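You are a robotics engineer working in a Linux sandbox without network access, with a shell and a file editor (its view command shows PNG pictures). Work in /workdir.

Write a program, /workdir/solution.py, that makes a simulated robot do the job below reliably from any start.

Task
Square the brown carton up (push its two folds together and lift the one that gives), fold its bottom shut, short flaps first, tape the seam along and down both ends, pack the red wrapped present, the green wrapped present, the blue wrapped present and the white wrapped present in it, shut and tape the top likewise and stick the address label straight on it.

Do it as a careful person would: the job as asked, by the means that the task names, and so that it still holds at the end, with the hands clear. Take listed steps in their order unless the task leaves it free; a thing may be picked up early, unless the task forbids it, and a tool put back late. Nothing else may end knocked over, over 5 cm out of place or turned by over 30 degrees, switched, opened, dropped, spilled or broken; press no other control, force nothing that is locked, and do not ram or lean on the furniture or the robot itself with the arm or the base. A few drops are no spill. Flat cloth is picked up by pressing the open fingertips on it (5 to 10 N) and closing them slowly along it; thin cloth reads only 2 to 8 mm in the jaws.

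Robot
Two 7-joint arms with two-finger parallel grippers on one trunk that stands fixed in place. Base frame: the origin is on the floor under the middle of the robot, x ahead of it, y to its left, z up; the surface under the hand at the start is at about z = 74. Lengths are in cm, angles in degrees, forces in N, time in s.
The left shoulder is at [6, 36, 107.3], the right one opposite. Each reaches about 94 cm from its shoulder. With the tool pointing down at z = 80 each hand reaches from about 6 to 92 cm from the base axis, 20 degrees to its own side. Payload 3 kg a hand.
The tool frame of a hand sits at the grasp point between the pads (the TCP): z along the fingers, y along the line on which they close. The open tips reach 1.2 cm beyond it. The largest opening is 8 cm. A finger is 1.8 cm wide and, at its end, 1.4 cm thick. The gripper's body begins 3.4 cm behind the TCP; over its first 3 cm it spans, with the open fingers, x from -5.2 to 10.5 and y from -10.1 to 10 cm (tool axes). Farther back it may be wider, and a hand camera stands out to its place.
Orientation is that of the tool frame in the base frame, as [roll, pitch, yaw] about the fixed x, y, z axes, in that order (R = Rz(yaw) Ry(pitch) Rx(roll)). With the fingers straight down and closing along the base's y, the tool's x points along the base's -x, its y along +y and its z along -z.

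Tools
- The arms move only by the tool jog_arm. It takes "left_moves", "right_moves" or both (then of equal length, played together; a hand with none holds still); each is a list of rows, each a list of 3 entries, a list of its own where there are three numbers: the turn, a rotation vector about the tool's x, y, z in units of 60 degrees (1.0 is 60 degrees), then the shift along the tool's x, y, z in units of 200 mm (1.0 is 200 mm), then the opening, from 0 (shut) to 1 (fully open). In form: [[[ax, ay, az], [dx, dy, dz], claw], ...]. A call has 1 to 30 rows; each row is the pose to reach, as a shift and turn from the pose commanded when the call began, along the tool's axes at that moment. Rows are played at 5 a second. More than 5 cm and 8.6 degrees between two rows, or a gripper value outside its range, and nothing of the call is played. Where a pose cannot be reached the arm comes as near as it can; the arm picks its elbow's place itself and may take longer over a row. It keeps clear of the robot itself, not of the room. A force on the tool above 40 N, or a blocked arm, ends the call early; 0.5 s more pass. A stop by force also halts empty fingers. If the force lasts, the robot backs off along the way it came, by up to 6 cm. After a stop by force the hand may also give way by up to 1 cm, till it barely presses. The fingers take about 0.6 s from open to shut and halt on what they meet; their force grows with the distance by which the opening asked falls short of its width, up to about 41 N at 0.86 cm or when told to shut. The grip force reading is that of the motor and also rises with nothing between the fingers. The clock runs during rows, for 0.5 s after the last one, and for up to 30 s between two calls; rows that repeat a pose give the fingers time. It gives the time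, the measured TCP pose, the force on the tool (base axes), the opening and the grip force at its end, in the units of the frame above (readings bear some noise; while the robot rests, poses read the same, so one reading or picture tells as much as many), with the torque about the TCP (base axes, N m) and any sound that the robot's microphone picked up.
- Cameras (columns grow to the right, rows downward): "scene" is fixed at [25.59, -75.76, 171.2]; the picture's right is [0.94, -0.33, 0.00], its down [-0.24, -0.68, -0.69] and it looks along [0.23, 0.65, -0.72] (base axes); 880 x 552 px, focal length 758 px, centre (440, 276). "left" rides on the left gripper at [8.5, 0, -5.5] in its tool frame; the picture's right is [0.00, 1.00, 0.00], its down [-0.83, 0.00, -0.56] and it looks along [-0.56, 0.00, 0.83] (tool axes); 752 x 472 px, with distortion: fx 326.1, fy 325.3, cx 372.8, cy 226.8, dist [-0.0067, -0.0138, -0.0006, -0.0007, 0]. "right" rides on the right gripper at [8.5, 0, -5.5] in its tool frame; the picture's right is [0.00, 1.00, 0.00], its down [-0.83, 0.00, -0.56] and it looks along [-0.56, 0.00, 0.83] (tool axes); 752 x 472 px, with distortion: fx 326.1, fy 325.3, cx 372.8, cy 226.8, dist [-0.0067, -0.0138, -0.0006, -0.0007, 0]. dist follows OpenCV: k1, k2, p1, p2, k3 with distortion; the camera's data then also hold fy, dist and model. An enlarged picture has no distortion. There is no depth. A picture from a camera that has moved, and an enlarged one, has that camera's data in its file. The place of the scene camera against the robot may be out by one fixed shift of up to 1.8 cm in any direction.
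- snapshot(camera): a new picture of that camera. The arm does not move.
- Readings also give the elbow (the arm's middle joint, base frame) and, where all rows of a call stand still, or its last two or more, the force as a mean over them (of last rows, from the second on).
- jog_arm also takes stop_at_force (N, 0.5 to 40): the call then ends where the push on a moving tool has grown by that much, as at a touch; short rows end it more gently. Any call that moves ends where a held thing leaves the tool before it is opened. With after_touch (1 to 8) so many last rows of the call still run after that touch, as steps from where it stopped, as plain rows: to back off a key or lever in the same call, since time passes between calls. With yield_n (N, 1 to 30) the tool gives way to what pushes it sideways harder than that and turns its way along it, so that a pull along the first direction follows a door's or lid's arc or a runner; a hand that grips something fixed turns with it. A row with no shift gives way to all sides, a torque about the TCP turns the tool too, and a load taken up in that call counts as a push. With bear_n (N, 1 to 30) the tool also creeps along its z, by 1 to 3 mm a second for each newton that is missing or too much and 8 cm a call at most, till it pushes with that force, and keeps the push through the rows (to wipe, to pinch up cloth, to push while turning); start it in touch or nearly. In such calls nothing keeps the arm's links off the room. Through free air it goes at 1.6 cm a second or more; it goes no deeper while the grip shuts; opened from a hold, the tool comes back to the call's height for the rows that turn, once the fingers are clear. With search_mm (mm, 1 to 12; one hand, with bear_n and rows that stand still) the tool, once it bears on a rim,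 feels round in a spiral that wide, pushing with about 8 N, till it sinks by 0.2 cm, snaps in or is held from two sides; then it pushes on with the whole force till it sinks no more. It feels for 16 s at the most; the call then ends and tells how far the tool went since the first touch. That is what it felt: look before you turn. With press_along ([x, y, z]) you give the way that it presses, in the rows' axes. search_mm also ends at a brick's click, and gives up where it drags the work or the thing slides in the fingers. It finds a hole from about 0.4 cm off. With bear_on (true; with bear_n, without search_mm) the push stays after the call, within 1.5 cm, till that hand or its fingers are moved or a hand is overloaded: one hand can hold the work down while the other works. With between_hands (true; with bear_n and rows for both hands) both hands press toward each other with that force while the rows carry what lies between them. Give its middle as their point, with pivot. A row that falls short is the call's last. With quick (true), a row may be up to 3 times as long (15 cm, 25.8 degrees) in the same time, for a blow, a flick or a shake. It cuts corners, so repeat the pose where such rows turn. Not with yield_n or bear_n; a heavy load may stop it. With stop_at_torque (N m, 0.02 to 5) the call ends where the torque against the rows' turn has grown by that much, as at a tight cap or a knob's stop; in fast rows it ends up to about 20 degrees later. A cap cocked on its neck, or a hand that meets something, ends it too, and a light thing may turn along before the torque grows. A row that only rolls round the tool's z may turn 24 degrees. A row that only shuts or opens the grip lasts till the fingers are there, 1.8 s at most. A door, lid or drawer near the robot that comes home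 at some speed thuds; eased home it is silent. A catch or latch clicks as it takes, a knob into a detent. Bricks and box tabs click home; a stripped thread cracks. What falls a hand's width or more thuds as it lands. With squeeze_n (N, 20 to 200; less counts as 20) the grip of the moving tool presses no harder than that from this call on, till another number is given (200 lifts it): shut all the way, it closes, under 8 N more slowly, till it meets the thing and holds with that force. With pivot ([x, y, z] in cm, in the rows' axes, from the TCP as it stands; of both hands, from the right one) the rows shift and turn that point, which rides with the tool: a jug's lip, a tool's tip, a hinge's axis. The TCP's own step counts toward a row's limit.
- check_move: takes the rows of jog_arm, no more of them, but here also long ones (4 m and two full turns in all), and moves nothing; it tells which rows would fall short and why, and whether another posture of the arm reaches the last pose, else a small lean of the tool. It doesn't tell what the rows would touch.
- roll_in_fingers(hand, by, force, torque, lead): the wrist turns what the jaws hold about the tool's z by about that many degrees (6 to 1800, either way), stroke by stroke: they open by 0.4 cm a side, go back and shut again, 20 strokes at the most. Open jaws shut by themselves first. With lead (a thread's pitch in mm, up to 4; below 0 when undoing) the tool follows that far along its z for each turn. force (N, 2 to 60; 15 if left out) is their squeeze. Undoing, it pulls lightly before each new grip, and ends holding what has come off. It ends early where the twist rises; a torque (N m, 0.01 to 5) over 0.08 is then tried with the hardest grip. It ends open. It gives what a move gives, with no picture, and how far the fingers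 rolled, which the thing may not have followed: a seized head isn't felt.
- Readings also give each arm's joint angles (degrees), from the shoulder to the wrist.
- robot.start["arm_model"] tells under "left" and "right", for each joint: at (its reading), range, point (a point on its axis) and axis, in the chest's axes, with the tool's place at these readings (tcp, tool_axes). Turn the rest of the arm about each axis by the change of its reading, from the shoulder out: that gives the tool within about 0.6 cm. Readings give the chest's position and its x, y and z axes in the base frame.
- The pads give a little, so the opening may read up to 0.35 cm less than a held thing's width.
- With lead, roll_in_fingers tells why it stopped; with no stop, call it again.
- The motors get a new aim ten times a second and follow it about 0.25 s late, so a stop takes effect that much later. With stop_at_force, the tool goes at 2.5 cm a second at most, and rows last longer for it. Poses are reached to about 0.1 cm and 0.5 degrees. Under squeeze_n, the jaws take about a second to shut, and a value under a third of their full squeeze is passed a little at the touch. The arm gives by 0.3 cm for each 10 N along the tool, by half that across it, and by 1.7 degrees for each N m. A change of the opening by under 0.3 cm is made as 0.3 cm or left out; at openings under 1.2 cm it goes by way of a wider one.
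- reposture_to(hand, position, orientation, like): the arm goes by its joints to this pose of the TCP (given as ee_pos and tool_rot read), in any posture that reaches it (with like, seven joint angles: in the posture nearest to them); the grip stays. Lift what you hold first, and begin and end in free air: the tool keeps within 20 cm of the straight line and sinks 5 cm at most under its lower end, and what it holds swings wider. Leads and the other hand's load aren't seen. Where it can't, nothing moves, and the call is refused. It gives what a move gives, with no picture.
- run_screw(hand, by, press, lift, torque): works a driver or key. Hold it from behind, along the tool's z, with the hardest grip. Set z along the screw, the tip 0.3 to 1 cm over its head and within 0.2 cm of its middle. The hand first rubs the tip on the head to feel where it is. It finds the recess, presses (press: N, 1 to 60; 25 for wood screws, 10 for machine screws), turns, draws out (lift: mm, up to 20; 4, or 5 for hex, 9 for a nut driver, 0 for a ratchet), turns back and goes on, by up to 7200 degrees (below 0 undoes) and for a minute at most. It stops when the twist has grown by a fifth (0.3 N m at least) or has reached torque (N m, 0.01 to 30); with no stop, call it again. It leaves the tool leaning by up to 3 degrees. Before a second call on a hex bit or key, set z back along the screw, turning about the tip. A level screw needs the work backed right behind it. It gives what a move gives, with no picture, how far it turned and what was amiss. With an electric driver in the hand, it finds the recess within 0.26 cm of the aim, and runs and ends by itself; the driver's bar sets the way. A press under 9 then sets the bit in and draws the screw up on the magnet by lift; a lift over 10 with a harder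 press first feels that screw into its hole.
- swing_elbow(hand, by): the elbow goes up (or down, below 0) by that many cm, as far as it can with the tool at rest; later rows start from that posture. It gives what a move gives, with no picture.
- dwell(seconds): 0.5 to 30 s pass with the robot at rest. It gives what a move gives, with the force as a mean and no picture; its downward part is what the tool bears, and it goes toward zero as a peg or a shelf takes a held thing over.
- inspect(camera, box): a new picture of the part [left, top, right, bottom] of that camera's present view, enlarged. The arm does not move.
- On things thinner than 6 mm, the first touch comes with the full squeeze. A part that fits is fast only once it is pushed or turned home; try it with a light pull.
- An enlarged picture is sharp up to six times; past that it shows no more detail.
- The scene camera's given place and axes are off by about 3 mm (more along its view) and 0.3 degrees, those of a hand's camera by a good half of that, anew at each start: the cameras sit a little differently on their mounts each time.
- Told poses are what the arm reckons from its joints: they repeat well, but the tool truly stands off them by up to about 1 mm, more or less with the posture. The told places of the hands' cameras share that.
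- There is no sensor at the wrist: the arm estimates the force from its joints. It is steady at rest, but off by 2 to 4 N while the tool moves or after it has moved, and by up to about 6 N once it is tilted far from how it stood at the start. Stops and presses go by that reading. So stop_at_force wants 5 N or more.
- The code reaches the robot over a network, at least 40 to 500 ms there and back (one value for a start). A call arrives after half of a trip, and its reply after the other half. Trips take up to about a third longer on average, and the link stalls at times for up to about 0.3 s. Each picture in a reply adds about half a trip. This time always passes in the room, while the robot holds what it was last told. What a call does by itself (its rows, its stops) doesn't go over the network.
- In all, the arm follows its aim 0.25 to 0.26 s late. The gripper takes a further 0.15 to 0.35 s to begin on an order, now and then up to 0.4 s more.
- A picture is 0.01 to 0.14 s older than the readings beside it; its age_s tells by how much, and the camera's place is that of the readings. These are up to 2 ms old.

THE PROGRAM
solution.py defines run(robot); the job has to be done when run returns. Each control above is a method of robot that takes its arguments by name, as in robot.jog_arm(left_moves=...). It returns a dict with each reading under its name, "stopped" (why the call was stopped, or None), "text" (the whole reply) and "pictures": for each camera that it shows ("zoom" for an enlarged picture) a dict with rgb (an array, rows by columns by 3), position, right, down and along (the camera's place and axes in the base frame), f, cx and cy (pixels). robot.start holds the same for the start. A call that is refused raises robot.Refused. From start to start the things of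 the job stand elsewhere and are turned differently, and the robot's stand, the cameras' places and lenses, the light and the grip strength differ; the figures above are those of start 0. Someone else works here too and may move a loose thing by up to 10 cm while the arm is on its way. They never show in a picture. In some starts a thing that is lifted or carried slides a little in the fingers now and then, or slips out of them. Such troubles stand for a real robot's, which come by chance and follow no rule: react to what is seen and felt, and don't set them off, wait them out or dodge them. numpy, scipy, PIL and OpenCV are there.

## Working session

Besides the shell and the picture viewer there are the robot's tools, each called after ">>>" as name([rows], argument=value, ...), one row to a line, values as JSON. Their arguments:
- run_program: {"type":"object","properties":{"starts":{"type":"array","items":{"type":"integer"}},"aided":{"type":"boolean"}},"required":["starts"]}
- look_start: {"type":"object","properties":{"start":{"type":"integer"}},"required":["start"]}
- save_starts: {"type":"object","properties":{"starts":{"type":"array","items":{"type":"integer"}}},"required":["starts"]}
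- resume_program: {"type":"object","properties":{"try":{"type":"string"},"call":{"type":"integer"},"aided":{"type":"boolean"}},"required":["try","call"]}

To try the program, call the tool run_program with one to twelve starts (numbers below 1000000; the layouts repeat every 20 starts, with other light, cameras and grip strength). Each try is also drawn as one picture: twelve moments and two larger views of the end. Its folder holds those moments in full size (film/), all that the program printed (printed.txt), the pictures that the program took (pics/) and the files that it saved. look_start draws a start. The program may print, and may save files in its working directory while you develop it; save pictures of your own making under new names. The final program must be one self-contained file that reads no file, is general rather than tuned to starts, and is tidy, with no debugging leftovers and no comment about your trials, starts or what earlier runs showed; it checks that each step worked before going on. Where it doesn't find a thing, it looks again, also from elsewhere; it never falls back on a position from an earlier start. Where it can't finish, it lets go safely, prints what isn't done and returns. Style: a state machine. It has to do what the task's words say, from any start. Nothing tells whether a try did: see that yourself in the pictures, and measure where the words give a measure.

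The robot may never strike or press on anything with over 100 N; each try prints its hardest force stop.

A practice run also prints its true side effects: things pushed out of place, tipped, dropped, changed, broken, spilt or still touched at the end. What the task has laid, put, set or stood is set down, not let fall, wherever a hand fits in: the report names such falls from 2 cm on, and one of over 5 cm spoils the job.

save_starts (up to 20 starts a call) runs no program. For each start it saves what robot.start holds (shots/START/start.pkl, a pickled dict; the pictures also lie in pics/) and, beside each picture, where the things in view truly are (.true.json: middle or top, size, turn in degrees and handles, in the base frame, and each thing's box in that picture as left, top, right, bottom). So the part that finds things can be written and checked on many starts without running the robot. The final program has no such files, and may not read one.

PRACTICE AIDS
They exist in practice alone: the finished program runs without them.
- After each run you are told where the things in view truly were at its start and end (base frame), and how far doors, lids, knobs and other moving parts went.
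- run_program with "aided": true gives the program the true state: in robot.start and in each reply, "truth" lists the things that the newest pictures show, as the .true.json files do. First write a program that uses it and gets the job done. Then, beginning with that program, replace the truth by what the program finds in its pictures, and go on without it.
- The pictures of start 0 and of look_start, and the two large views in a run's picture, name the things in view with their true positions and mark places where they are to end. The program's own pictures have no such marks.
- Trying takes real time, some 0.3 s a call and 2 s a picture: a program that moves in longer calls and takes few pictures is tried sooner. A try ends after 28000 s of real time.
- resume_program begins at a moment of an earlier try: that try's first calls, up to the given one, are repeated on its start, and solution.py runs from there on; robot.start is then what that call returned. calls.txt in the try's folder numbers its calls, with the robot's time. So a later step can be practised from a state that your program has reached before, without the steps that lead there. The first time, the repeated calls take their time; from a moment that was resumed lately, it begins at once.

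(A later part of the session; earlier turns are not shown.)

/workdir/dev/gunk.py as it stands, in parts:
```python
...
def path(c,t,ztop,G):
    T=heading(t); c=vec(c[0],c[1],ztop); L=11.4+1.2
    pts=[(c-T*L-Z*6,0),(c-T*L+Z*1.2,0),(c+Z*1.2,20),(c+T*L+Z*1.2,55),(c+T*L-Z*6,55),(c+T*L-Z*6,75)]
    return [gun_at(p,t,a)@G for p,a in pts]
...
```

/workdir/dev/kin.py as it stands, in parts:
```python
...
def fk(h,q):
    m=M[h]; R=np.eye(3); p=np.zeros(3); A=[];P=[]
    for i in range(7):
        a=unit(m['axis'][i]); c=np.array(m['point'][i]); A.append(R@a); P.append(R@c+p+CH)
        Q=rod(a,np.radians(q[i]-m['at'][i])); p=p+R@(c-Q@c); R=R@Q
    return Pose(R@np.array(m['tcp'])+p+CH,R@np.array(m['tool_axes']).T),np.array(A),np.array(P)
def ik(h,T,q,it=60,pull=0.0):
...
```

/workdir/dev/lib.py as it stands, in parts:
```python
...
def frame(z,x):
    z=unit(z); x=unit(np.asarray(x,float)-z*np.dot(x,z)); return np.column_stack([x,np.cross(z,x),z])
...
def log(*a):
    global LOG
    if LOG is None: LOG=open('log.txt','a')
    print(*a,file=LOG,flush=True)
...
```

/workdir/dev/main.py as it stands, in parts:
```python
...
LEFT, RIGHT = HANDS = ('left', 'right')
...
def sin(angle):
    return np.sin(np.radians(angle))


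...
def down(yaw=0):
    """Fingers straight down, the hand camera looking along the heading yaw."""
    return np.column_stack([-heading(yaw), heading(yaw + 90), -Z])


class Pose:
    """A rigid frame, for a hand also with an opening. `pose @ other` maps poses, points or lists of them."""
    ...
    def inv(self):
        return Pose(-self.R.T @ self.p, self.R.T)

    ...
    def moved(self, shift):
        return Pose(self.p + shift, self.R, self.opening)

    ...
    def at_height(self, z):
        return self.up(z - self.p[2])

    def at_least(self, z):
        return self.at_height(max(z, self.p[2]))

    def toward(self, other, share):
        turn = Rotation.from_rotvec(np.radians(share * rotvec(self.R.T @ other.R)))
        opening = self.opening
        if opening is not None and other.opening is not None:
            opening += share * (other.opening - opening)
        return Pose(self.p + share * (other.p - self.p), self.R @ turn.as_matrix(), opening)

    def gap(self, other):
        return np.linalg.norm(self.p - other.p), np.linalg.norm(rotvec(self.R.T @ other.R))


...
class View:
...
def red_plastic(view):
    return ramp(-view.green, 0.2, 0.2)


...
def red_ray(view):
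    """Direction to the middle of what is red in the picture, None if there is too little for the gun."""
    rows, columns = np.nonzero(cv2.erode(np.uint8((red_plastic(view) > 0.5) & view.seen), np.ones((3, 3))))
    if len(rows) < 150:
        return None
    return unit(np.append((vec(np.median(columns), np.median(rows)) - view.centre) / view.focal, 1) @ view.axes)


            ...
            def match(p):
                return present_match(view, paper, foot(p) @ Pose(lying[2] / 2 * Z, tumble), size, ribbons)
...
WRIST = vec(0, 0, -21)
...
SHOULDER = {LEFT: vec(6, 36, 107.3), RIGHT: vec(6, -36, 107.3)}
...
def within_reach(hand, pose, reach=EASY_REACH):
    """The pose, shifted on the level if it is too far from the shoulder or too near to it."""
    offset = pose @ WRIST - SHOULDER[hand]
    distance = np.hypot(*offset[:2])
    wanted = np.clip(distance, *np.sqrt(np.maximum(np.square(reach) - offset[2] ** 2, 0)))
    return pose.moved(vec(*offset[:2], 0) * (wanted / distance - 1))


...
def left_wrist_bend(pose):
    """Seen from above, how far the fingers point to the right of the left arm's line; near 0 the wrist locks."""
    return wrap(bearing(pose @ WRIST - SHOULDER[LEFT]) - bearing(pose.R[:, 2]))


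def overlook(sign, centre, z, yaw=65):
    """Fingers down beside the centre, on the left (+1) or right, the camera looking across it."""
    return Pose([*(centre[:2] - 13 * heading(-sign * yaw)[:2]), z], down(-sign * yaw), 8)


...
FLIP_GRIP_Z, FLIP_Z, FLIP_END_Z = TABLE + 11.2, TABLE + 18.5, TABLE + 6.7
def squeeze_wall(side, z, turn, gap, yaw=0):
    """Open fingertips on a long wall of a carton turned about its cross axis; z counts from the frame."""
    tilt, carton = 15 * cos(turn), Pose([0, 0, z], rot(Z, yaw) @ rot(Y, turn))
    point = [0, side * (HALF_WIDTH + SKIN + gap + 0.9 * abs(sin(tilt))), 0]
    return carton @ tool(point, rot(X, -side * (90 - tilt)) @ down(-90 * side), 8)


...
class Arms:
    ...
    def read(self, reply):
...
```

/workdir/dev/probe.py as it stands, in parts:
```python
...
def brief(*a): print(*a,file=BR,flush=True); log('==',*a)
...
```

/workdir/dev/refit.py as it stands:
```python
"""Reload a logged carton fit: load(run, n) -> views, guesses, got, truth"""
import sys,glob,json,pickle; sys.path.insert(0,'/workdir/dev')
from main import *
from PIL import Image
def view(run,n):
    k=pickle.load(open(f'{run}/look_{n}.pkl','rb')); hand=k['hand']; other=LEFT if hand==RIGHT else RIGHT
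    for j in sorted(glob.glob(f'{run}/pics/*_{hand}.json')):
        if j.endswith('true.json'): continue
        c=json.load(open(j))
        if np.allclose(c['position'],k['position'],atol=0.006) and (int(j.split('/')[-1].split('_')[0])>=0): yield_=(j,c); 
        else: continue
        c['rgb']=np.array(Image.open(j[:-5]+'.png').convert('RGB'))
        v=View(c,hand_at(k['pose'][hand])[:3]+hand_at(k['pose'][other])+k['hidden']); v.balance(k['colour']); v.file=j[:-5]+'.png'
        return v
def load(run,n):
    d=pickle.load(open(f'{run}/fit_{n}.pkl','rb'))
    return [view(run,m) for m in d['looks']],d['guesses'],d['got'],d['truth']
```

```bash
cd /workdir; cat > /tmp/a.py <<'E'
import sys; sys.path.insert(0,'/workdir/dev')
from refit import *
import main as M
def show(run,ns,out):
    ims=[]
    for n in ns:
        v=view(run,n); im=cv2.imread(v.file); im[~v.seen]=(im[~v.seen]*0.4).astype(np.uint8)
        red=(red_plastic(v)>0.5)&v.seen; im2=im.copy(); im2[red]=(0,255,0)
        ims.append(np.vstack([im,im2])); print(n,red.sum(),red_ray(v),v.position)
    cv2.imwrite(out,cv2.resize(np.hstack(ims),None,fx=0.7,fy=0.7))
show('runs/089_start346',[193,200,207],'view/a.png')
show('runs/089_start345',[400,413,426],'view/b.png')
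E
python3 /tmp/a.py; grep -n "^def red_plastic" -A8 src/*.py; grep -n "^def cardboard" -A8 src/*.py; grep -n "^GUN_" src/p3_things.py; grep -v "swing\|out of reach" runs/089_start345/brief.txt | sed -n '/DROP/,$p' | cut -c1-200
```

```text
193 2809 [ 0.13935033  0.4468812  -0.8836734 ] [ 33.58 -59.42 117.53]
200 3161 [ 0.41745452  0.00855182 -0.90865757] [ 22.37 -39.67 117.56]
207 2780 [ 0.14710298 -0.44477322 -0.88348033] [ 33.55 -19.05 117.5 ]
400 1919 [ 0.1573681   0.64282708 -0.74967234] [ 48.42 -38.6  117.45]
413 2448 [ 0.54581568  0.14243479 -0.82571035] [ 34.28 -18.42 117.48]
426 2668 [ 0.16451619 -0.40307278 -0.90025927] [ 48.43   1.86 117.64]
src/p3_things.py:39:def red_plastic(view):
src/p3_things.py-40-    return ramp(-view.green, 0.2, 0.2)
src/p3_things.py-41-
src/p3_things.py-42-
src/p3_things.py-43-def off_table(view):
src/p3_things.py-44-    return np.maximum(ramp(abs(view.warm), 0.15, 0.06), ramp(-shade(view), 1.2, 0.2))
src/p3_things.py-45-
src/p3_things.py-46-
src/p3_things.py-47-def wrapping(view, name):
src/p3_things.py:35:def cardboard(view):
src/p3_things.py-36-    return ramp(view.warm, 0.5, 0.2)
src/p3_things.py-37-
src/p3_things.py-38-
src/p3_things.py-39-def red_plastic(view):
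src/p3_things.py-40-    return ramp(-view.green, 0.2, 0.2)
src/p3_things.py-41-
src/p3_things.py-42-
src/p3_things.py-43-def off_table(view):
13:GUN_Z = TABLE + 2.9
14:GUN_HUB = drum(3.6, 0.87, 3.63, (2.45,))
15:GUN_HANDLE = box((-15.3, -2.4), (-2.87, -0.69), (-1.55, 1.55))
16:GUN_ROLL = drum(3.6, 0.87, 5.4, (-2.9, 2.6))
17:GUN_NOSE = box((7.5, 15.4), (-6.4, -1.5), (-2.9, 2.6))
18:GUN_TIP = box((12.5, 15.4), (-6.4, -2.5), (-2.9, 2.6))
19:GUN_PLATE = np.array([(x, y, -2.75) for x, y in ((-3.6, -2.9), (-3.6, 2.45), (6.5, 2.35), (15, -4.9), (14.3, -6))])
20:GUN_ROLLER, GUN_TAIL = vec(14.15, -5.15, 0), vec(-15.3, -1.77, 0)
DROP gun at K [-13.1,-20.1,24.7] o 4.0
TROUBLE #389 tape stopped in row 8 (right hand): the held thing left the tool
>look_again #391 t761 
>fetch_gun #391 t761 
 #426 fallen [50.5,-6.5,91.3] x[-0.39,0.81,0.44] z[0.79,0.05,0.61] true ([57.4, -19.4, 81.5], -56.0, 141) [400, 413, 426] 3s
TROUBLE #429 fetch_gun the tape gun was missed
>look_again #429 t809 
>fetch_gun #429 t809 
 #470 fallen [49.3,-6.7,90.8] x[-0.53,0.78,0.34] z[0.8,0.33,0.5] true ([57.4, -19.4, 81.5], -56.0, 141) [444, 457, 470] 2s
TROUBLE #473 fetch_gun the tape gun was missed
>look_again #473 t862 
>fetch_gun #473 t862 
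 #513 fallen [50.2,-6.6,91.9] x[-0.38,0.81,0.45] z[0.79,0.04,0.61] true ([57.4, -19.4, 81.5], -56.0, 141) [487, 500, 513] 2s
TROUBLE #516 fetch_gun the tape gun was missed
>look_again #516 t916 
>fetch_gun #516 t916 
 #555 fallen [50.6,-6.4,91.3] x[-0.38,0.82,0.43] z[0.79,0.05,0.61] true ([57.4, -19.4, 81.5], -56.0, 141) [529, 542, 555] 2s
TROUBLE #558 fetch_gun the tape gun was missed
>look_again #558 t968 
>fetch_gun #558 t968 
 #597 fallen [50.5,-6.4,91.2] x[-0.39,0.8,0.44] z[0.79,0.05,0.61] true ([57.4, -19.4, 81.5], -56.0, 141) [571, 584, 597] 3s
TROUBLE #600 fetch_gun the tape gun was missed
>look_again #600 t1023 
>fetch_gun #600 t1023 
 #637 fallen [49.2,-6.7,90.6] x[-0.54,0.78,0.32] z[0.8,0.36,0.48] true ([57.4, -19.4, 81.5], -56.0, 141) [611, 624, 637] 2s
TROUBLE #640 fetch_gun the tape gun was missed
>look_again #640 t1073 
>fetch_gun #640 t1073 
 #677 fallen [49.3,-6.5,91.2] x[-0.5,0.79,0.36] z[0.8,0.26,0.55] true ([57.4, -19.4, 81.5], -56.0, 141) [651, 664, 677] 2s
TROUBLE #680 fetch_gun the tape gun was missed
>look_again #680 t1123 
>fetch_gun #680 t1123 
 #718 fallen [49.2,-6.6,90.8] x[-0.55,0.78,0.31] z[0.79,0.35,0.5] true ([57.4, -19.4, 81.5], -56.0, 141) [692, 705, 718] 2s
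TROUBLE #721 fetch_gun the tape gun was missed
>look_again #721 t1177 
 #731 carton [49.1,-6.2,20.6] z84 sh-2 L[90,90] S[90,90] m0.78 | err [-0.1,0.0,0.0] -0.4 th87 [90,90,90,90]
>check_taped #731 t1188 
 #734 carton [49.1,-6.2,20.4] z84 sh-2 L[91,90] S[90,90] m0.78 | err [-0.0,-0.0,0.0] -0.6 th87 [90,90,90,90]
>tidy_gun #734 t1190 
>take_label #734 t1190 r[0.1,-2.7,2.0]t0 g[-0.3,3.5,2.2]t0 b[0.5,-2.5,5.1]t0 w[-0.2,4.1,5.7]t0
 #740 carton [49.6,-5.9,22.2] z84 sh-0 L[91,89] S[90,90] m0.99 | err [0.6,0.0,0.0] 1.2 th87 [90,90,90,90]
>lay_label #745 t1216 
>press_label #752 t1232 
 #754 find_label_on_lid  [47.1,-2.9,20.4] err[-0.2,-0.1,-0.6] z84.5 tilt0
 #766 find_label_on_lid  [47.1,-2.9,20.4] err[-0.2,-0.1,-0.6] z84.5 tilt0
>stand_clear #766 t1254 
END #767 t1255 real2655 elbow41/54 margin(12, 'rJ4#383') done10
```

View /workdir/view/a.png

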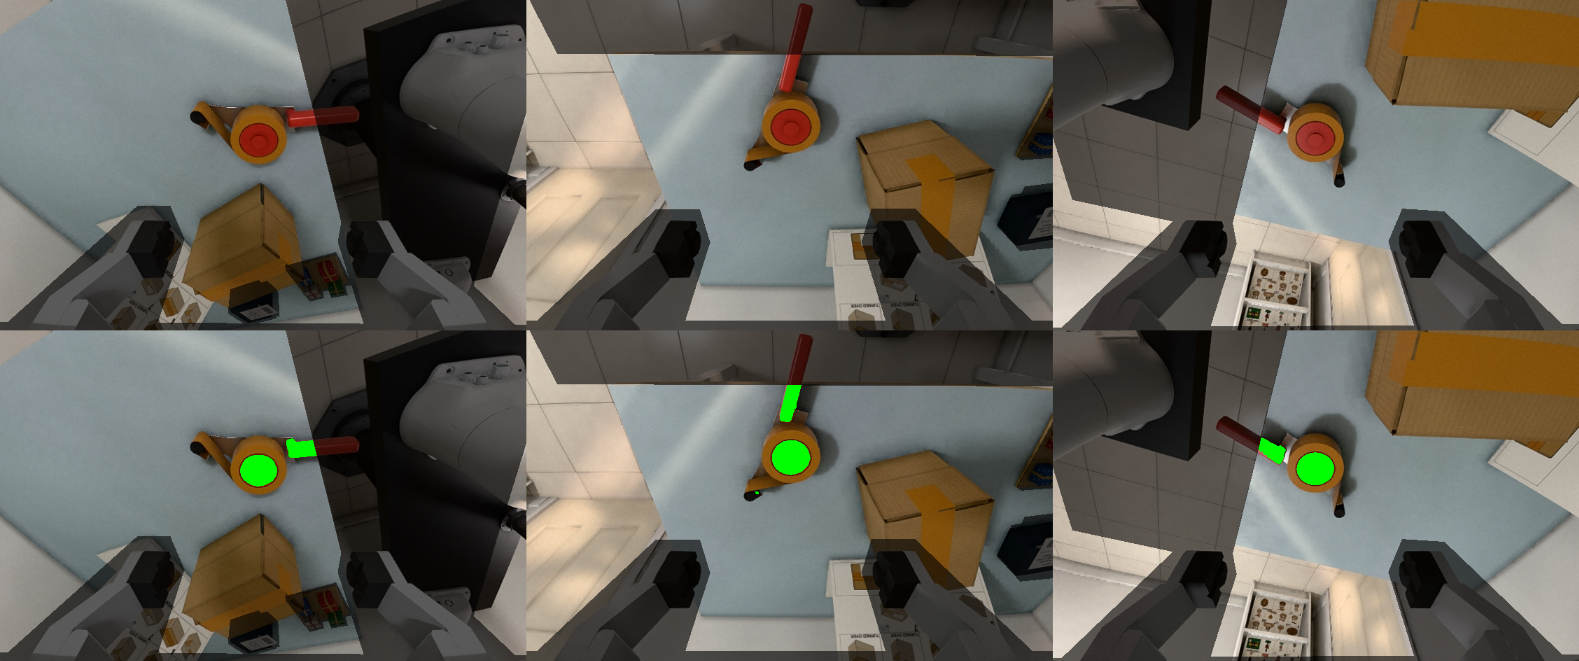

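View /workdir/view/b.png

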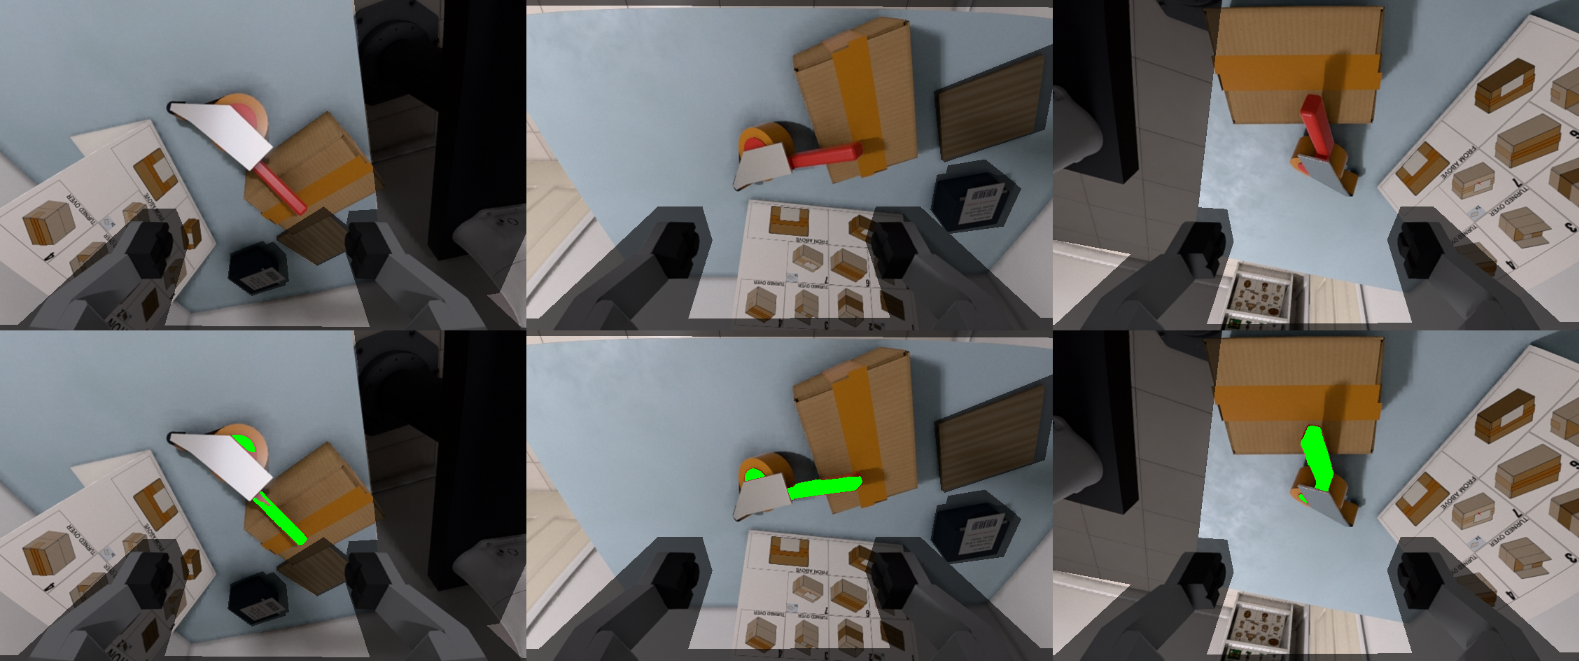

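```bash
cd /workdir; grep -l " fallen " runs/*/brief.txt | wc -l; grep -h " fallen " runs/*/brief.txt | wc -l; for f in $(grep -l " fallen " runs/*/brief.txt); do d=$(dirname $f); echo -n "$(basename $d):$(grep -c ' fallen ' $f):$(ls $d/pics 2>/dev/null | wc -l) "; done; echo; grep -n "fallen\|TROUBLE" runs/085_start330/brief.txt | head -8 | cut -c1-200; sed -n '/^class View/,/^def plan_view/p' src/p2_vision.py; sed -n '/^def climb/,$p' src/p1_geom.py
```

```text
38
169
062_start128:2:132 062_start134:4:114 062_start136:2:122 064_start141:1:112 064_start146:3:184 065_start161:4:282 065_start162:6:224 065_start165:2:190 065_start166:6:228 065_start168:1:200 065_start169:2:210 065_start172:8:258 065_start173:1:184 065_start176:1:212 065_start177:3:202 065_start179:4:206 066_start188:1:148 067_start194:1:238 074_start197:2:142 080_start269:4:182 080_start272:2:180 080_start297:1:150 082_start311:9:90 083_start311:7:74 085_start335:6:208 087_start341:9:90 088_start341:3:50 089_start342:8:222 089_start343:9:220 089_start344:4:184 089_start345:8:230 089_start346:25:300 089_start347:4:194 089_start348:1:164 089_start349:1:156 089_start350:5:204 089_start351:5:188 089_start353:4:186 
11:TROUBLE #45 square stopped in row 7 (right hand): the force on the tool passed its limit at 40 N (the readings are from after the stop)
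18:TROUBLE #66 stand_up the flat carton was not found
25:TROUBLE #82 stand_up the flat carton was not found
32:TROUBLE #98 stand_up the flat carton was not found
39:TROUBLE #115 stand_up the flat carton was not found
class View:
    """An undistorted picture as log-colour features; `warm` and `green` are 0 on the table."""

    def __init__(self, picture, blockers=()):
        self.position = np.array(picture['position'], float)
        self.axes = np.array([picture[k] for k in ('right', 'down', 'along')], float)
        self.focal = vec(picture['f'], picture.get('fy', picture['f']))
        self.centre = vec(picture['cx'], picture['cy'])
        matrix = np.vstack([np.c_[np.diag(self.focal), self.centre], Z])
        dist = np.array(picture.get('dist', np.zeros(5)), float)
        rgb = cv2.undistort(np.asarray(picture['rgb'], np.float32) + 6, matrix, dist)
        self.shape = rgb.shape[:2]
        self.seen = cv2.erode((rgb.min(-1) > 5.9).astype(np.uint8), np.ones((5, 5))) > 0
        self.hide(blockers)
        r, g, b = np.log(np.maximum(cv2.GaussianBlur(rgb, (0, 0), 0.8), 6)).transpose(2, 0, 1)
        self.warm, self.green, self.light = r - b, g - (r + b) / 2, (r + g + b) / 3

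    def hide(self, solids, margin=0.25):
        self.seen &= ~self.cover([solid + margin * np.sign(solid - solid.mean(0)) for solid in solids])

    def table_colour(self):
        """The table is the coolest large area in front of the robot."""
        region = self.seen & self.cover([box((40, 70), (-50, 40), (TABLE,))])
        region &= abs(self.warm - np.percentile(self.warm[region], 20)) < 0.1
        return np.median(self.warm[region]), np.median(self.green[region])

    def balance(self, table_colour):
        self.warm -= table_colour[0]
        self.green -= table_colour[1]

    def project(self, points):
        local = (np.asarray(points, float) - self.position) @ self.axes.T
        return local[..., :2] / np.maximum(local[..., 2:], 1.0) * self.focal + self.centre

    def paint(self, image, solid, value):
        """Fill in this convex solid on an image of the view, which may be smaller than the picture."""
        if ((solid - self.position) @ self.axes[2]).max() > 1:
            corners = np.clip((self.project(solid) + 0.5) * len(image) / self.shape[0] - 0.5, -3000, 3000)
            cv2.fillConvexPoly(image, cv2.convexHull(np.int32(corners * 8)), value, shift=3)

    def cover(self, solids, shrink=1):
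        """Mask of the pixels that these convex solids fill."""
        mask = np.zeros((self.shape[0] // shrink, self.shape[1] // shrink), np.uint8)
        for solid in solids:
            self.paint(mask, solid, 1)
        return mask > 0

    def outline(self, solids):
        """Samples of the silhouette: two vertex numbers, the share between them, the outward normal."""
        samples, first = [], 0
        for solid in solids:
            uv = self.project(solid)
            hull = cv2.convexHull(np.float32(uv), returnPoints=False).ravel()
            for a, b in zip(hull, np.roll(hull, -1)):
                length = np.linalg.norm(uv[b] - uv[a])
                if 2 < length < 3000:
                    normal = (uv[b] - uv[a])[::-1] * (1, -1) / length
                    count = int(length // 5) + 1
                    samples += [(first + a, first + b, (k + 0.5) / count, *normal) for k in range(count)]
            first += len(solid)
        samples = np.array(samples).reshape(-1, 5)
        uv, normals = self.outline_pixels(samples, solids), samples[:, 3:]
        free = np.float32(self.seen & ~self.cover(solids))
        keep = (sample(free, uv + 2.5 * normals) > 0.9) & (sample(np.float32(self.seen), uv - 2.5 * normals) > 0.9)
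        return samples[keep]

    def outline_pixels(self, samples, solids):
        uv = self.project(np.concatenate(solids))
        a, b, share = samples[:, 0].astype(int), samples[:, 1].astype(int), samples[:, 2:3]
        return uv[a] * (1 - share) + uv[b] * share


def sample(image, uv):
    if not len(uv):
        return np.zeros(uv.shape[:-1])
    grid = np.float32(uv).reshape(len(uv), -1, 2)
    return cv2.remap(np.float32(image), grid, None, cv2.INTER_LINEAR).reshape(uv.shape[:-1])


def plan_view(views, evidence, z):
def climb(score, start, steps, rounds=4):
    """Pattern search for the highest score, halving the steps after each round."""
    best, steps = np.array(start, float), np.array(steps, float)
    top = score(best)
    for _ in range(rounds):
        moves = [sign * step for step in np.diag(steps) if step.any() for sign in (1, -1)]
        for _ in range(25):
            before = top
            for move in moves:
                value = score(best + move)
                if value > top:
                    best, top = best + move, value
            if top == before:
                break
        steps /= 2
    return best, top
```

```bash
cd /workdir; cat > /tmp/t.py <<'E'
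import sys,glob,pickle,re,os; sys.path.insert(0,'/workdir/dev')
from main import *
import kin
rows=[]
for run in sorted(glob.glob('runs/0[6-8]*_start*')):
    if not os.path.exists(run+'/brief.txt'): continue
    b=open(run+'/brief.txt').read(); m=re.search(r'>turn_over #(\d+)',b)
    if not m: continue
    try: d=pickle.load(open(glob.glob(f'{run}/state_{m[1]}_*.pkl')[-1],'rb'))
    except Exception as e: continue
    c=d['job']['carton'].frame; sc=d['job']['scene']; axis=c.at_height(0)
    w=axis@squeeze_wall(1,103.3,0,4)@WRIST-SHOULDER[LEFT]
    ey=[];q4=[]
    for l in open(run+'/log.txt'):
        if re.match(r'#\d+ t\d+ +(squeeze:\d+ )?turn_over',l):
            q=re.search(r'\| l.*?q(\[.*?\])',l)
            if q: q=eval(q[1]); ey.append(kin.fk('left',q)[2][3][1]); q4.append(q[3])
    if ey: rows.append((np.linalg.norm(w),run[5:],c.p[:2].round(0),round(c.yaw),round(sc.edge),round(sc.left_end),round(max(ey)),max(q4),int(run.split('start')[1])%20))
for r in sorted(rows,key=lambda r:r[0])[:32]: print('%.1f'%r[0],*r[1:])
print(len(rows)); print([ (r[1],r[5]-r[6]) for r in sorted(rows,key=lambda r:r[5]-r[6])[:12]])
E
python3 /tmp/t.py; grep -n "turn_over" runs/089_start352/log.txt | head -14 | cut -c1-200
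```

```text
28.1 089_start352 [48.  5.] 24 34 54 45 164 12
30.2 089_start353 [50.  3.] 24 29 59 39 166 13
30.7 065_start179 [48. -6.] 23 29 54 37 164 19
31.2 062_start133 [51. -0.] 25 29 59 45 163 13
31.7 080_start278 [50. -2.] 23 30 59 48 163 18
34.3 060_start113 [54. -1.] 24 29 59 37 158 13
34.6 064_start145 [51. -8.] 24 34 54 36 156 5
34.6 064_start141 [ 47. -16.] 25 29 54 38 147 1
34.7 085_start326 [ 50. -12.] 25 30 54 38 156 6
35.1 062_start137 [ 51. -11.] 24 24 59 34 155 17
35.1 067_start198 [53. -7.] 25 29 59 36 156 18
35.2 067_start199 [ 51. -13.] 26 29 54 33 155 19
35.3 080_start279 [ 51. -13.] 25 29 54 38 154 19
35.4 085_start325 [52. -9.] 23 34 54 38 155 5
35.4 085_start331 [ 51. -12.] 25 29 54 36 154 11
35.6 085_start337 [ 50. -14.] 25 25 59 37 154 17
35.6 085_start341 [ 50. -13.] 24 29 54 36 154 1
35.7 066_start185 [ 52. -10.] 24 34 54 34 154 5
35.9 074_start259 [ 51. -12.] 23 29 54 35 154 19
35.9 065_start161 [ 51. -13.] 24 29 54 33 154 1
36.2 064_start151 [ 51. -13.] 25 29 55 33 153 11
36.3 080_start261 [ 51. -13.] 24 29 54 35 153 1
36.3 060_start112 [54. -6.] 24 34 54 34 154 12
36.4 083_start311 [ 51. -12.] 24 29 54 35 153 11
36.4 074_start251 [ 51. -13.] 24 29 54 35 153 11
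36.4 067_start201 [ 51. -13.] 25 29 54 33 153 1
36.4 061_start117 [ 52. -12.] 24 24 59 33 153 17
36.5 061_start120 [54. -7.] 25 34 59 35 154 0
36.5 080_start271 [ 51. -12.] 23 29 54 35 153 11
36.5 080_start297 [ 51. -12.] 23 25 58 35 153 17
36.5 074_start258 [53. -7.] 22 30 59 40 154 18
36.6 080_start266 [ 51. -13.] 24 29 54 35 153 6
116
[('089_start352', 9), ('080_start278', 11), ('062_start133', 14), ('064_start144', 14), ('064_start148', 14), ('066_start184', 15), ('089_start347', 15), ('064_start141', 16), ('066_start187', 16), ('074_start192', 16), ('080_start279', 16), ('085_start325', 16)]
193:== >turn_over #160 t300 
194:#161 t302  turn_over:1822 | l[42.0,16.8,116.6] F[2,-1,2] o7.99 g0 q[15,-34,8,139,14,65,-47] | r[44.1,-6.9,116.6] F[0,-2,1] o7.84 g0 q[41,-19,-6,126,10,66,-41]
195:#162 t303  turn_over:1822 | l[42.1,16.8,114.0] F[2,0,3] o7.99 g0 q[19,-37,3,149,24,52,-56] | r[45.9,-6.9,113.9] F[-1,-2,0] o7.84 g0 q[43,-17,-13,131,23,58,-60]
196:== #163 swing ['turn_over:1822'] y40 [19,-37,3,149,24,52,-56] None
197:#163 t304 swi turn_over:1822 | l[42.1,16.8,114.0] F[3,0,2] o7.99 g0 q[19,-37,3,149,24,52,-56] left hand out of reach, approached as far as the arm can:row 1
198:== #163 ['turn_over:1822'] left hand out of reach, approached as far as the arm can:row 1
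199:#164 t305  turn_over:1822 | l[42.2,16.9,111.3] F[4,1,3] o7.99 g0 q[26,-39,-4,158,37,38,-68] | r[47.9,-6.9,111.3] F[0,-1,0] o7.84 g0 q[46,-13,-21,132,40,57,-83]
200:== #165 swing ['turn_over:1822'] y43 [26,-39,-4,158,37,38,-68] None
201:#165 t306 swi turn_over:1822 | l[42.2,16.9,111.3] F[4,1,3] o7.99 g0 q[26,-39,-4,158,37,38,-68] left hand out of reach, approached as far as the arm can:row 1
202:== #165 ['turn_over:1822'] left hand out of reach, approached as far as the arm can:row 1
203:#166 t307  turn_over:1822 | l[42.3,17.0,109.5] F[3,0,3] o7.99 g0 q[30,-39,-8,162,52,32,-82] | r[49.0,-6.9,109.4] F[0,-1,-1] o7.84 g0 q[47,-8,-25,130,50,61,-97] stopped in row 2 (left hand): the ar
204:== #166 ['turn_over:1822'] stopped in row 2 (left hand): the arm was blocked (forearm on something outside); the commanded pose is now the measured one
205:== TROUBLE #166 turn_over stopped in row 2 (left hand): the arm was blocked (forearm on something outside)
220:== >turn_over #174 t314 
```

```bash
cd /workdir; head -32 runs/089_start352/brief.txt | cut -c1-200; cat > /tmp/t2.py <<'E'
import sys,glob,pickle,re,os; sys.path.insert(0,'/workdir/dev')
from main import *
for run in ['089_start352','089_start353','080_start278','074_start192','080_start272','065_start179']:
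    run='runs/'+run
    b=open(run+'/brief.txt').read(); m=re.search(r'>turn_over #(\d+)',b)
    d=pickle.load(open(glob.glob(f'{run}/state_{m[1]}_*.pkl')[-1],'rb')); j=d['job']; sc=j['scene']
    f=lambda p: None if p is None else np.round([*p.p[:2],p.yaw]).tolist()
    print(run,'place',f(j['place']),'flat',f(j['flat']),'carton',f(j['carton'].frame),'gun',f(sc.gun_home),'leaflet',f(sc.leaflet),'feeder',f(sc.feeder),'board',f(sc.board),sc.edge)
E
python3 /tmp/t2.py
```

```text
sabotage {'gun': ('top', np.str_('out'), 0.7492724977894885)}
>survey #0 t0 
 #3 find_gun  [54.3,-46.3,13.7] 
 #3 find_label  [69.8,19.4,0.1] err[-0.6,-0.1,0.1] z81.5
 #3 find_flat_carton  [56.7,-7.7,-110.9] err[-0.2,0.1,0.1] z74.2
>slide_carton #3 t4 
#11 ['slide_carton:1425'] r[-6,-7,17]
 #18 find_flat_carton  [55.9,-7.5,-86.4] err[-0.3,-0.0,-0.4] z74.2
 #33 find_flat_carton  [55.9,-7.3,-77.9] err[-0.2,-0.1,0.1] z74.2
>square #33 t45 
#42 ['square:1442'] l[-4,17,10] r[3,-20,-2]
>stand_up #46 t78 
 #52 find_lying_carton  [53.5,0.9,-78.6,64.8] [53.6,1.0,74.2]-78.0 th64
 #64 carton [48.5,3.4,90.8] z91 sh18 L[1,1] S[3,0] m0.81 | err [0.2,-0.1,0.0] 0.8 th73 [0,0,0,0]
>fold_short_flaps #64 t111 
 #76 carton [48.8,3.8,91.8] z91 sh-0 L[1,6] S[66,60] m0.76 | err [0.5,-0.2,0.0] 0.8 th89 [0,0,62,60]
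>fold_long_flaps #76 t133 
 #86 carton [48.3,4.9,21.4] z91 sh2 L[1,4] S[69,62] m0.73 | err [0.2,-0.2,0.0] 0.4 th87 [0,0,62,60]
#93 gap 2.1 box-f1
#98 ['fold_long_flaps:1554'] l[-2,-2,20]
#99 gap 1.5 box-box
#100 gap 1.3 
#102 gap 1.8 
 #106 carton [48.0,5.1,24.1] z91 sh4 L[50,50] S[85,88] m0.77 | err [0.1,0.2,0.0] 2.1 th88 [50,50,89,89]
>hold_flaps_shut #106 t187 
 #112 carton [47.4,4.9,22.1] z91 sh2 L[90,90] S[90,90] m0.72 | err [-0.6,0.3,0.0] 0.1 th88 [90,90,90,90]
>take_gun #112 t197 
>tape #119 t212 
#139 ['run_tape:1784', 'tape:1761'] l[1,-1,20]
#140 ['run_tape:1786', 'tape:1761'] l[1,0,20]
>check_taped #152 t289 
 #160 carton [47.9,5.0,24.5] z91 sh4 L[91,90] S[90,90] m0.83 | err [0.1,0.2,0.0] 1.5 th88 [90,90,90,90]
runs/089_start352 place [49.0, 5.0, 21.0] flat [56.0, -7.0, -78.0] carton [48.0, 5.0, 24.0] gun [54.0, -46.0, 14.0] leaflet [80.0, -13.0, -12.0] feeder [70.0, 19.0, 0.0] board [53.0, 31.0, 16.0] 34.33333333333338
runs/089_start353 place [50.0, 3.0, 21.0] flat [44.0, -1.0, -82.0] carton [50.0, 3.0, 24.0] gun [55.0, -33.0, 29.0] leaflet [78.0, -9.0, 4.0] feeder [67.0, 27.0, -16.0] board [46.0, 35.0, 136.0] 29.333333333333368
runs/080_start278 place [50.0, -2.0, 21.0] flat [48.0, -6.0, -93.0] carton [50.0, -2.0, 23.0] gun [54.0, -38.0, 10.0] leaflet [76.0, -3.0, 0.0] feeder [66.0, 25.0, -0.0] board [46.0, 29.0, 88.0] 29.6666666666667
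runs/074_start192 place [55.0, -2.0, 11.0] flat [55.0, -7.0, -88.0] carton [55.0, -2.0, 13.0] gun [55.0, -47.0, 14.0] leaflet [80.0, -14.0, -10.0] feeder [70.0, 19.0, 0.0] board [53.0, 31.0, 16.0] 34.666666666666714
runs/080_start272 place [52.0, -12.0, 20.0] flat [55.0, -7.0, -83.0] carton [53.0, -12.0, 25.0] gun [55.0, -47.0, 14.0] leaflet [80.0, -14.0, -10.0] feeder [70.0, 20.0, 0.0] board [53.0, 31.0, 16.0] 34.33333333333338Traceback (most recent call last):
  File "/tmp/t2.py", line 8, in <module>
    print(run,'place',f(j['place']),'flat',f(j['flat']),'carton',f(j['carton'].frame),'gun',f(sc.gun_home),'leaflet',f(sc.leaflet),'feeder',f(sc.feeder),'board',f(sc.board),sc.edge)
                                                                                              ^^^^^^^^^^^
AttributeError: 'Scene' object has no attribute 'gun_home'
```

```bash
cd /workdir; cat > /tmp/t3.py <<'E'
import sys,glob,pickle,re,os; sys.path.insert(0,'/workdir/dev')
from main import *
import kin
d=pickle.load(open(glob.glob('runs/089_start352/state_160_*.pkl')[-1],'rb')); j=d['job']; axis=j['carton'].frame.at_height(0)
def sim(poses,q):
    cur=d['arms']['aim'][LEFT]; out=[]
    for T in poses:
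        dd,a=cur.gap(T); n=int(max(1,dd/3.5,a/8)); ey=0;j4=0;mm=999
        for k in range(1,n+1):
            q,g,m,P=kin.ik('left',cur.toward(T,k/n),q); ey=max(ey,P[3][1]); j4=max(j4,q[3]); mm=min(mm,m)
        out.append((round(ey),round(j4),round(mm))); cur=T
    return out
q0=d['arms']['joints'][LEFT]
for r in (0,33,35,37):
    W=lambda p: within_reach(LEFT,p,(r,99))
    sq=lambda *a: axis@squeeze_wall(1,*a)
    g=W(sq(FLIP_GRIP_Z+14,0,4)); swing=np.clip(44-left_wrist_bend(sq(FLIP_GRIP_Z,0,-0.8)),0,14)
    P=[g.at_least(103.3),g,sq(FLIP_GRIP_Z+5,0,1.5),sq(FLIP_GRIP_Z,0,-0.8),sq(FLIP_Z,0,-.8)]+[sq(FLIP_Z,t,-.8,-swing*sin(t)) for t in (45,90,135,180)]+[sq(FLIP_END_Z,180,1.5),W(sq(FLIP_END_Z+22,180,6)),W(sq(FLIP_END_Z+22,90,6)),overlook(1,axis.p,112)]
    print(r,(axis.inv()@g).p.round(1),sim(P,q0))
E
python3 /tmp/t3.py
```

```text
0 [ 0.  13.3 99.5] [(49, 165, 9), (47, 165, 9), (41, 163, 11), (24, 157, 17), (34, 159, 15), (34, 159, 15), (29, 160, 14), (33, 162, 12), (34, 162, 12), (30, 159, 15), (49, 168, 6), (64, 168, 6), (63, 166, 8)]
33 [ 4.4 11.2 99.5] [(46, 158, 16), (42, 157, 17), (38, 161, 13), (25, 157, 17), (34, 159, 15), (34, 159, 15), (30, 160, 14), (33, 162, 12), (34, 162, 12), (31, 159, 15), (44, 159, 15), (44, 160, 14), (43, 158, 16)]
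35 [ 6.3 10.3 99.5] [(44, 155, 19), (39, 154, 20), (38, 161, 13), (25, 156, 18), (34, 159, 15), (34, 159, 15), (30, 160, 14), (33, 162, 12), (34, 162, 12), (31, 159, 15), (42, 157, 17), (42, 157, 17), (42, 155, 19)]
37 [ 8.1  9.5 99.5] [(43, 153, 21), (37, 151, 23), (36, 161, 13), (26, 156, 18), (34, 159, 15), (34, 159, 15), (31, 160, 14), (33, 162, 12), (34, 162, 12), (31, 158, 16), (40, 156, 18), (40, 154, 20), (41, 151, 23)]
```

```bash
cd /workdir; cat >> /tmp/t3.py <<'E'
print()
for ahead,gap,pre in [(a,g,p) for a in (0,6,9) for g in (4,7) for p in (0,1,2)]:
    W=lambda p: p.moved(ahead*axis.R[:,0])
    g=W(sq(FLIP_GRIP_Z+14,0,gap))
    first={0:[],1:[Pose(g.at_least(103.3).p,down(-65),8)],2:[Pose(g.at_least(103.3).p+8*axis.R[:,1],down(-65),8)]}[pre]
    P=first+[g.at_least(103.3),g,sq(FLIP_GRIP_Z+5,0,1.5),sq(FLIP_GRIP_Z,0,-0.8),sq(FLIP_Z,0,-.8)]+[sq(FLIP_Z,t,-.8,-swing*sin(t)) for t in (45,90,135,180)]+[sq(FLIP_END_Z,180,1.5),W(sq(FLIP_END_Z+22,180,6)),W(sq(FLIP_END_Z+22,90,6)),overlook(1,axis.p,112)]
    o=sim(P,q0); n=len(first)
    print(ahead,gap,pre,o[:n+3],o[-3:])
E
python3 /tmp/t3.py | tail -18
```

```text
0 4 0 [(49, 165, 9), (47, 165, 9), (41, 163, 11)] [(49, 168, 6), (64, 168, 6), (63, 166, 8)]
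0 4 1 [(36, 147, 27), (48, 165, 9), (46, 165, 9), (40, 163, 11)] [(48, 168, 6), (55, 169, 5), (54, 166, 8)]
0 4 2 [(37, 156, 18), (48, 168, 6), (46, 165, 9), (40, 163, 11)] [(49, 168, 6), (55, 169, 5), (54, 166, 8)]
0 7 0 [(50, 169, 5), (48, 168, 6), (44, 166, 8)] [(49, 168, 6), (64, 168, 6), (63, 166, 8)]
0 7 1 [(36, 151, 23), (49, 169, 5), (47, 168, 6), (43, 166, 8)] [(48, 168, 6), (54, 169, 5), (54, 166, 8)]
0 7 2 [(38, 159, 15), (44, 170, 4), (43, 169, 5), (40, 166, 8)] [(43, 168, 6), (47, 169, 5), (48, 167, 7)]
6 4 0 [(46, 158, 16), (42, 157, 17), (40, 161, 13)] [(45, 160, 14), (45, 161, 13), (44, 158, 16)]
6 4 1 [(36, 140, 34), (42, 157, 17), (40, 157, 17), (38, 161, 13)] [(41, 160, 14), (41, 161, 13), (41, 158, 16)]
6 4 2 [(36, 149, 25), (45, 159, 15), (42, 157, 17), (40, 161, 13)] [(44, 160, 14), (44, 161, 13), (44, 158, 16)]
6 7 0 [(48, 161, 13), (46, 159, 15), (43, 161, 13)] [(46, 160, 14), (46, 160, 14), (45, 158, 16)]
6 7 1 [(36, 144, 30), (45, 160, 14), (43, 160, 14), (40, 161, 13)] [(43, 160, 14), (43, 161, 13), (43, 158, 16)]
6 7 2 [(37, 152, 22), (48, 162, 12), (46, 159, 15), (43, 161, 13)] [(46, 160, 14), (46, 160, 14), (45, 158, 16)]
9 4 0 [(44, 155, 19), (40, 153, 21), (38, 161, 13)] [(43, 157, 17), (43, 156, 18), (43, 154, 20)]
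9 4 1 [(36, 136, 38), (39, 153, 21), (38, 153, 21), (37, 161, 13)] [(39, 157, 17), (39, 156, 18), (39, 154, 20)]
9 4 2 [(36, 145, 29), (41, 154, 20), (39, 153, 21), (37, 161, 13)] [(41, 157, 17), (41, 156, 18), (41, 154, 20)]
9 7 0 [(46, 157, 17), (43, 155, 19), (40, 161, 13)] [(44, 157, 17), (44, 156, 18), (44, 154, 20)]
9 7 1 [(36, 140, 34), (41, 155, 19), (39, 155, 19), (38, 161, 13)] [(40, 157, 17), (40, 156, 18), (40, 154, 20)]
9 7 2 [(36, 148, 26), (44, 156, 18), (41, 155, 19), (39, 161, 13)] [(42, 157, 17), (42, 156, 18), (42, 154, 20)]
```

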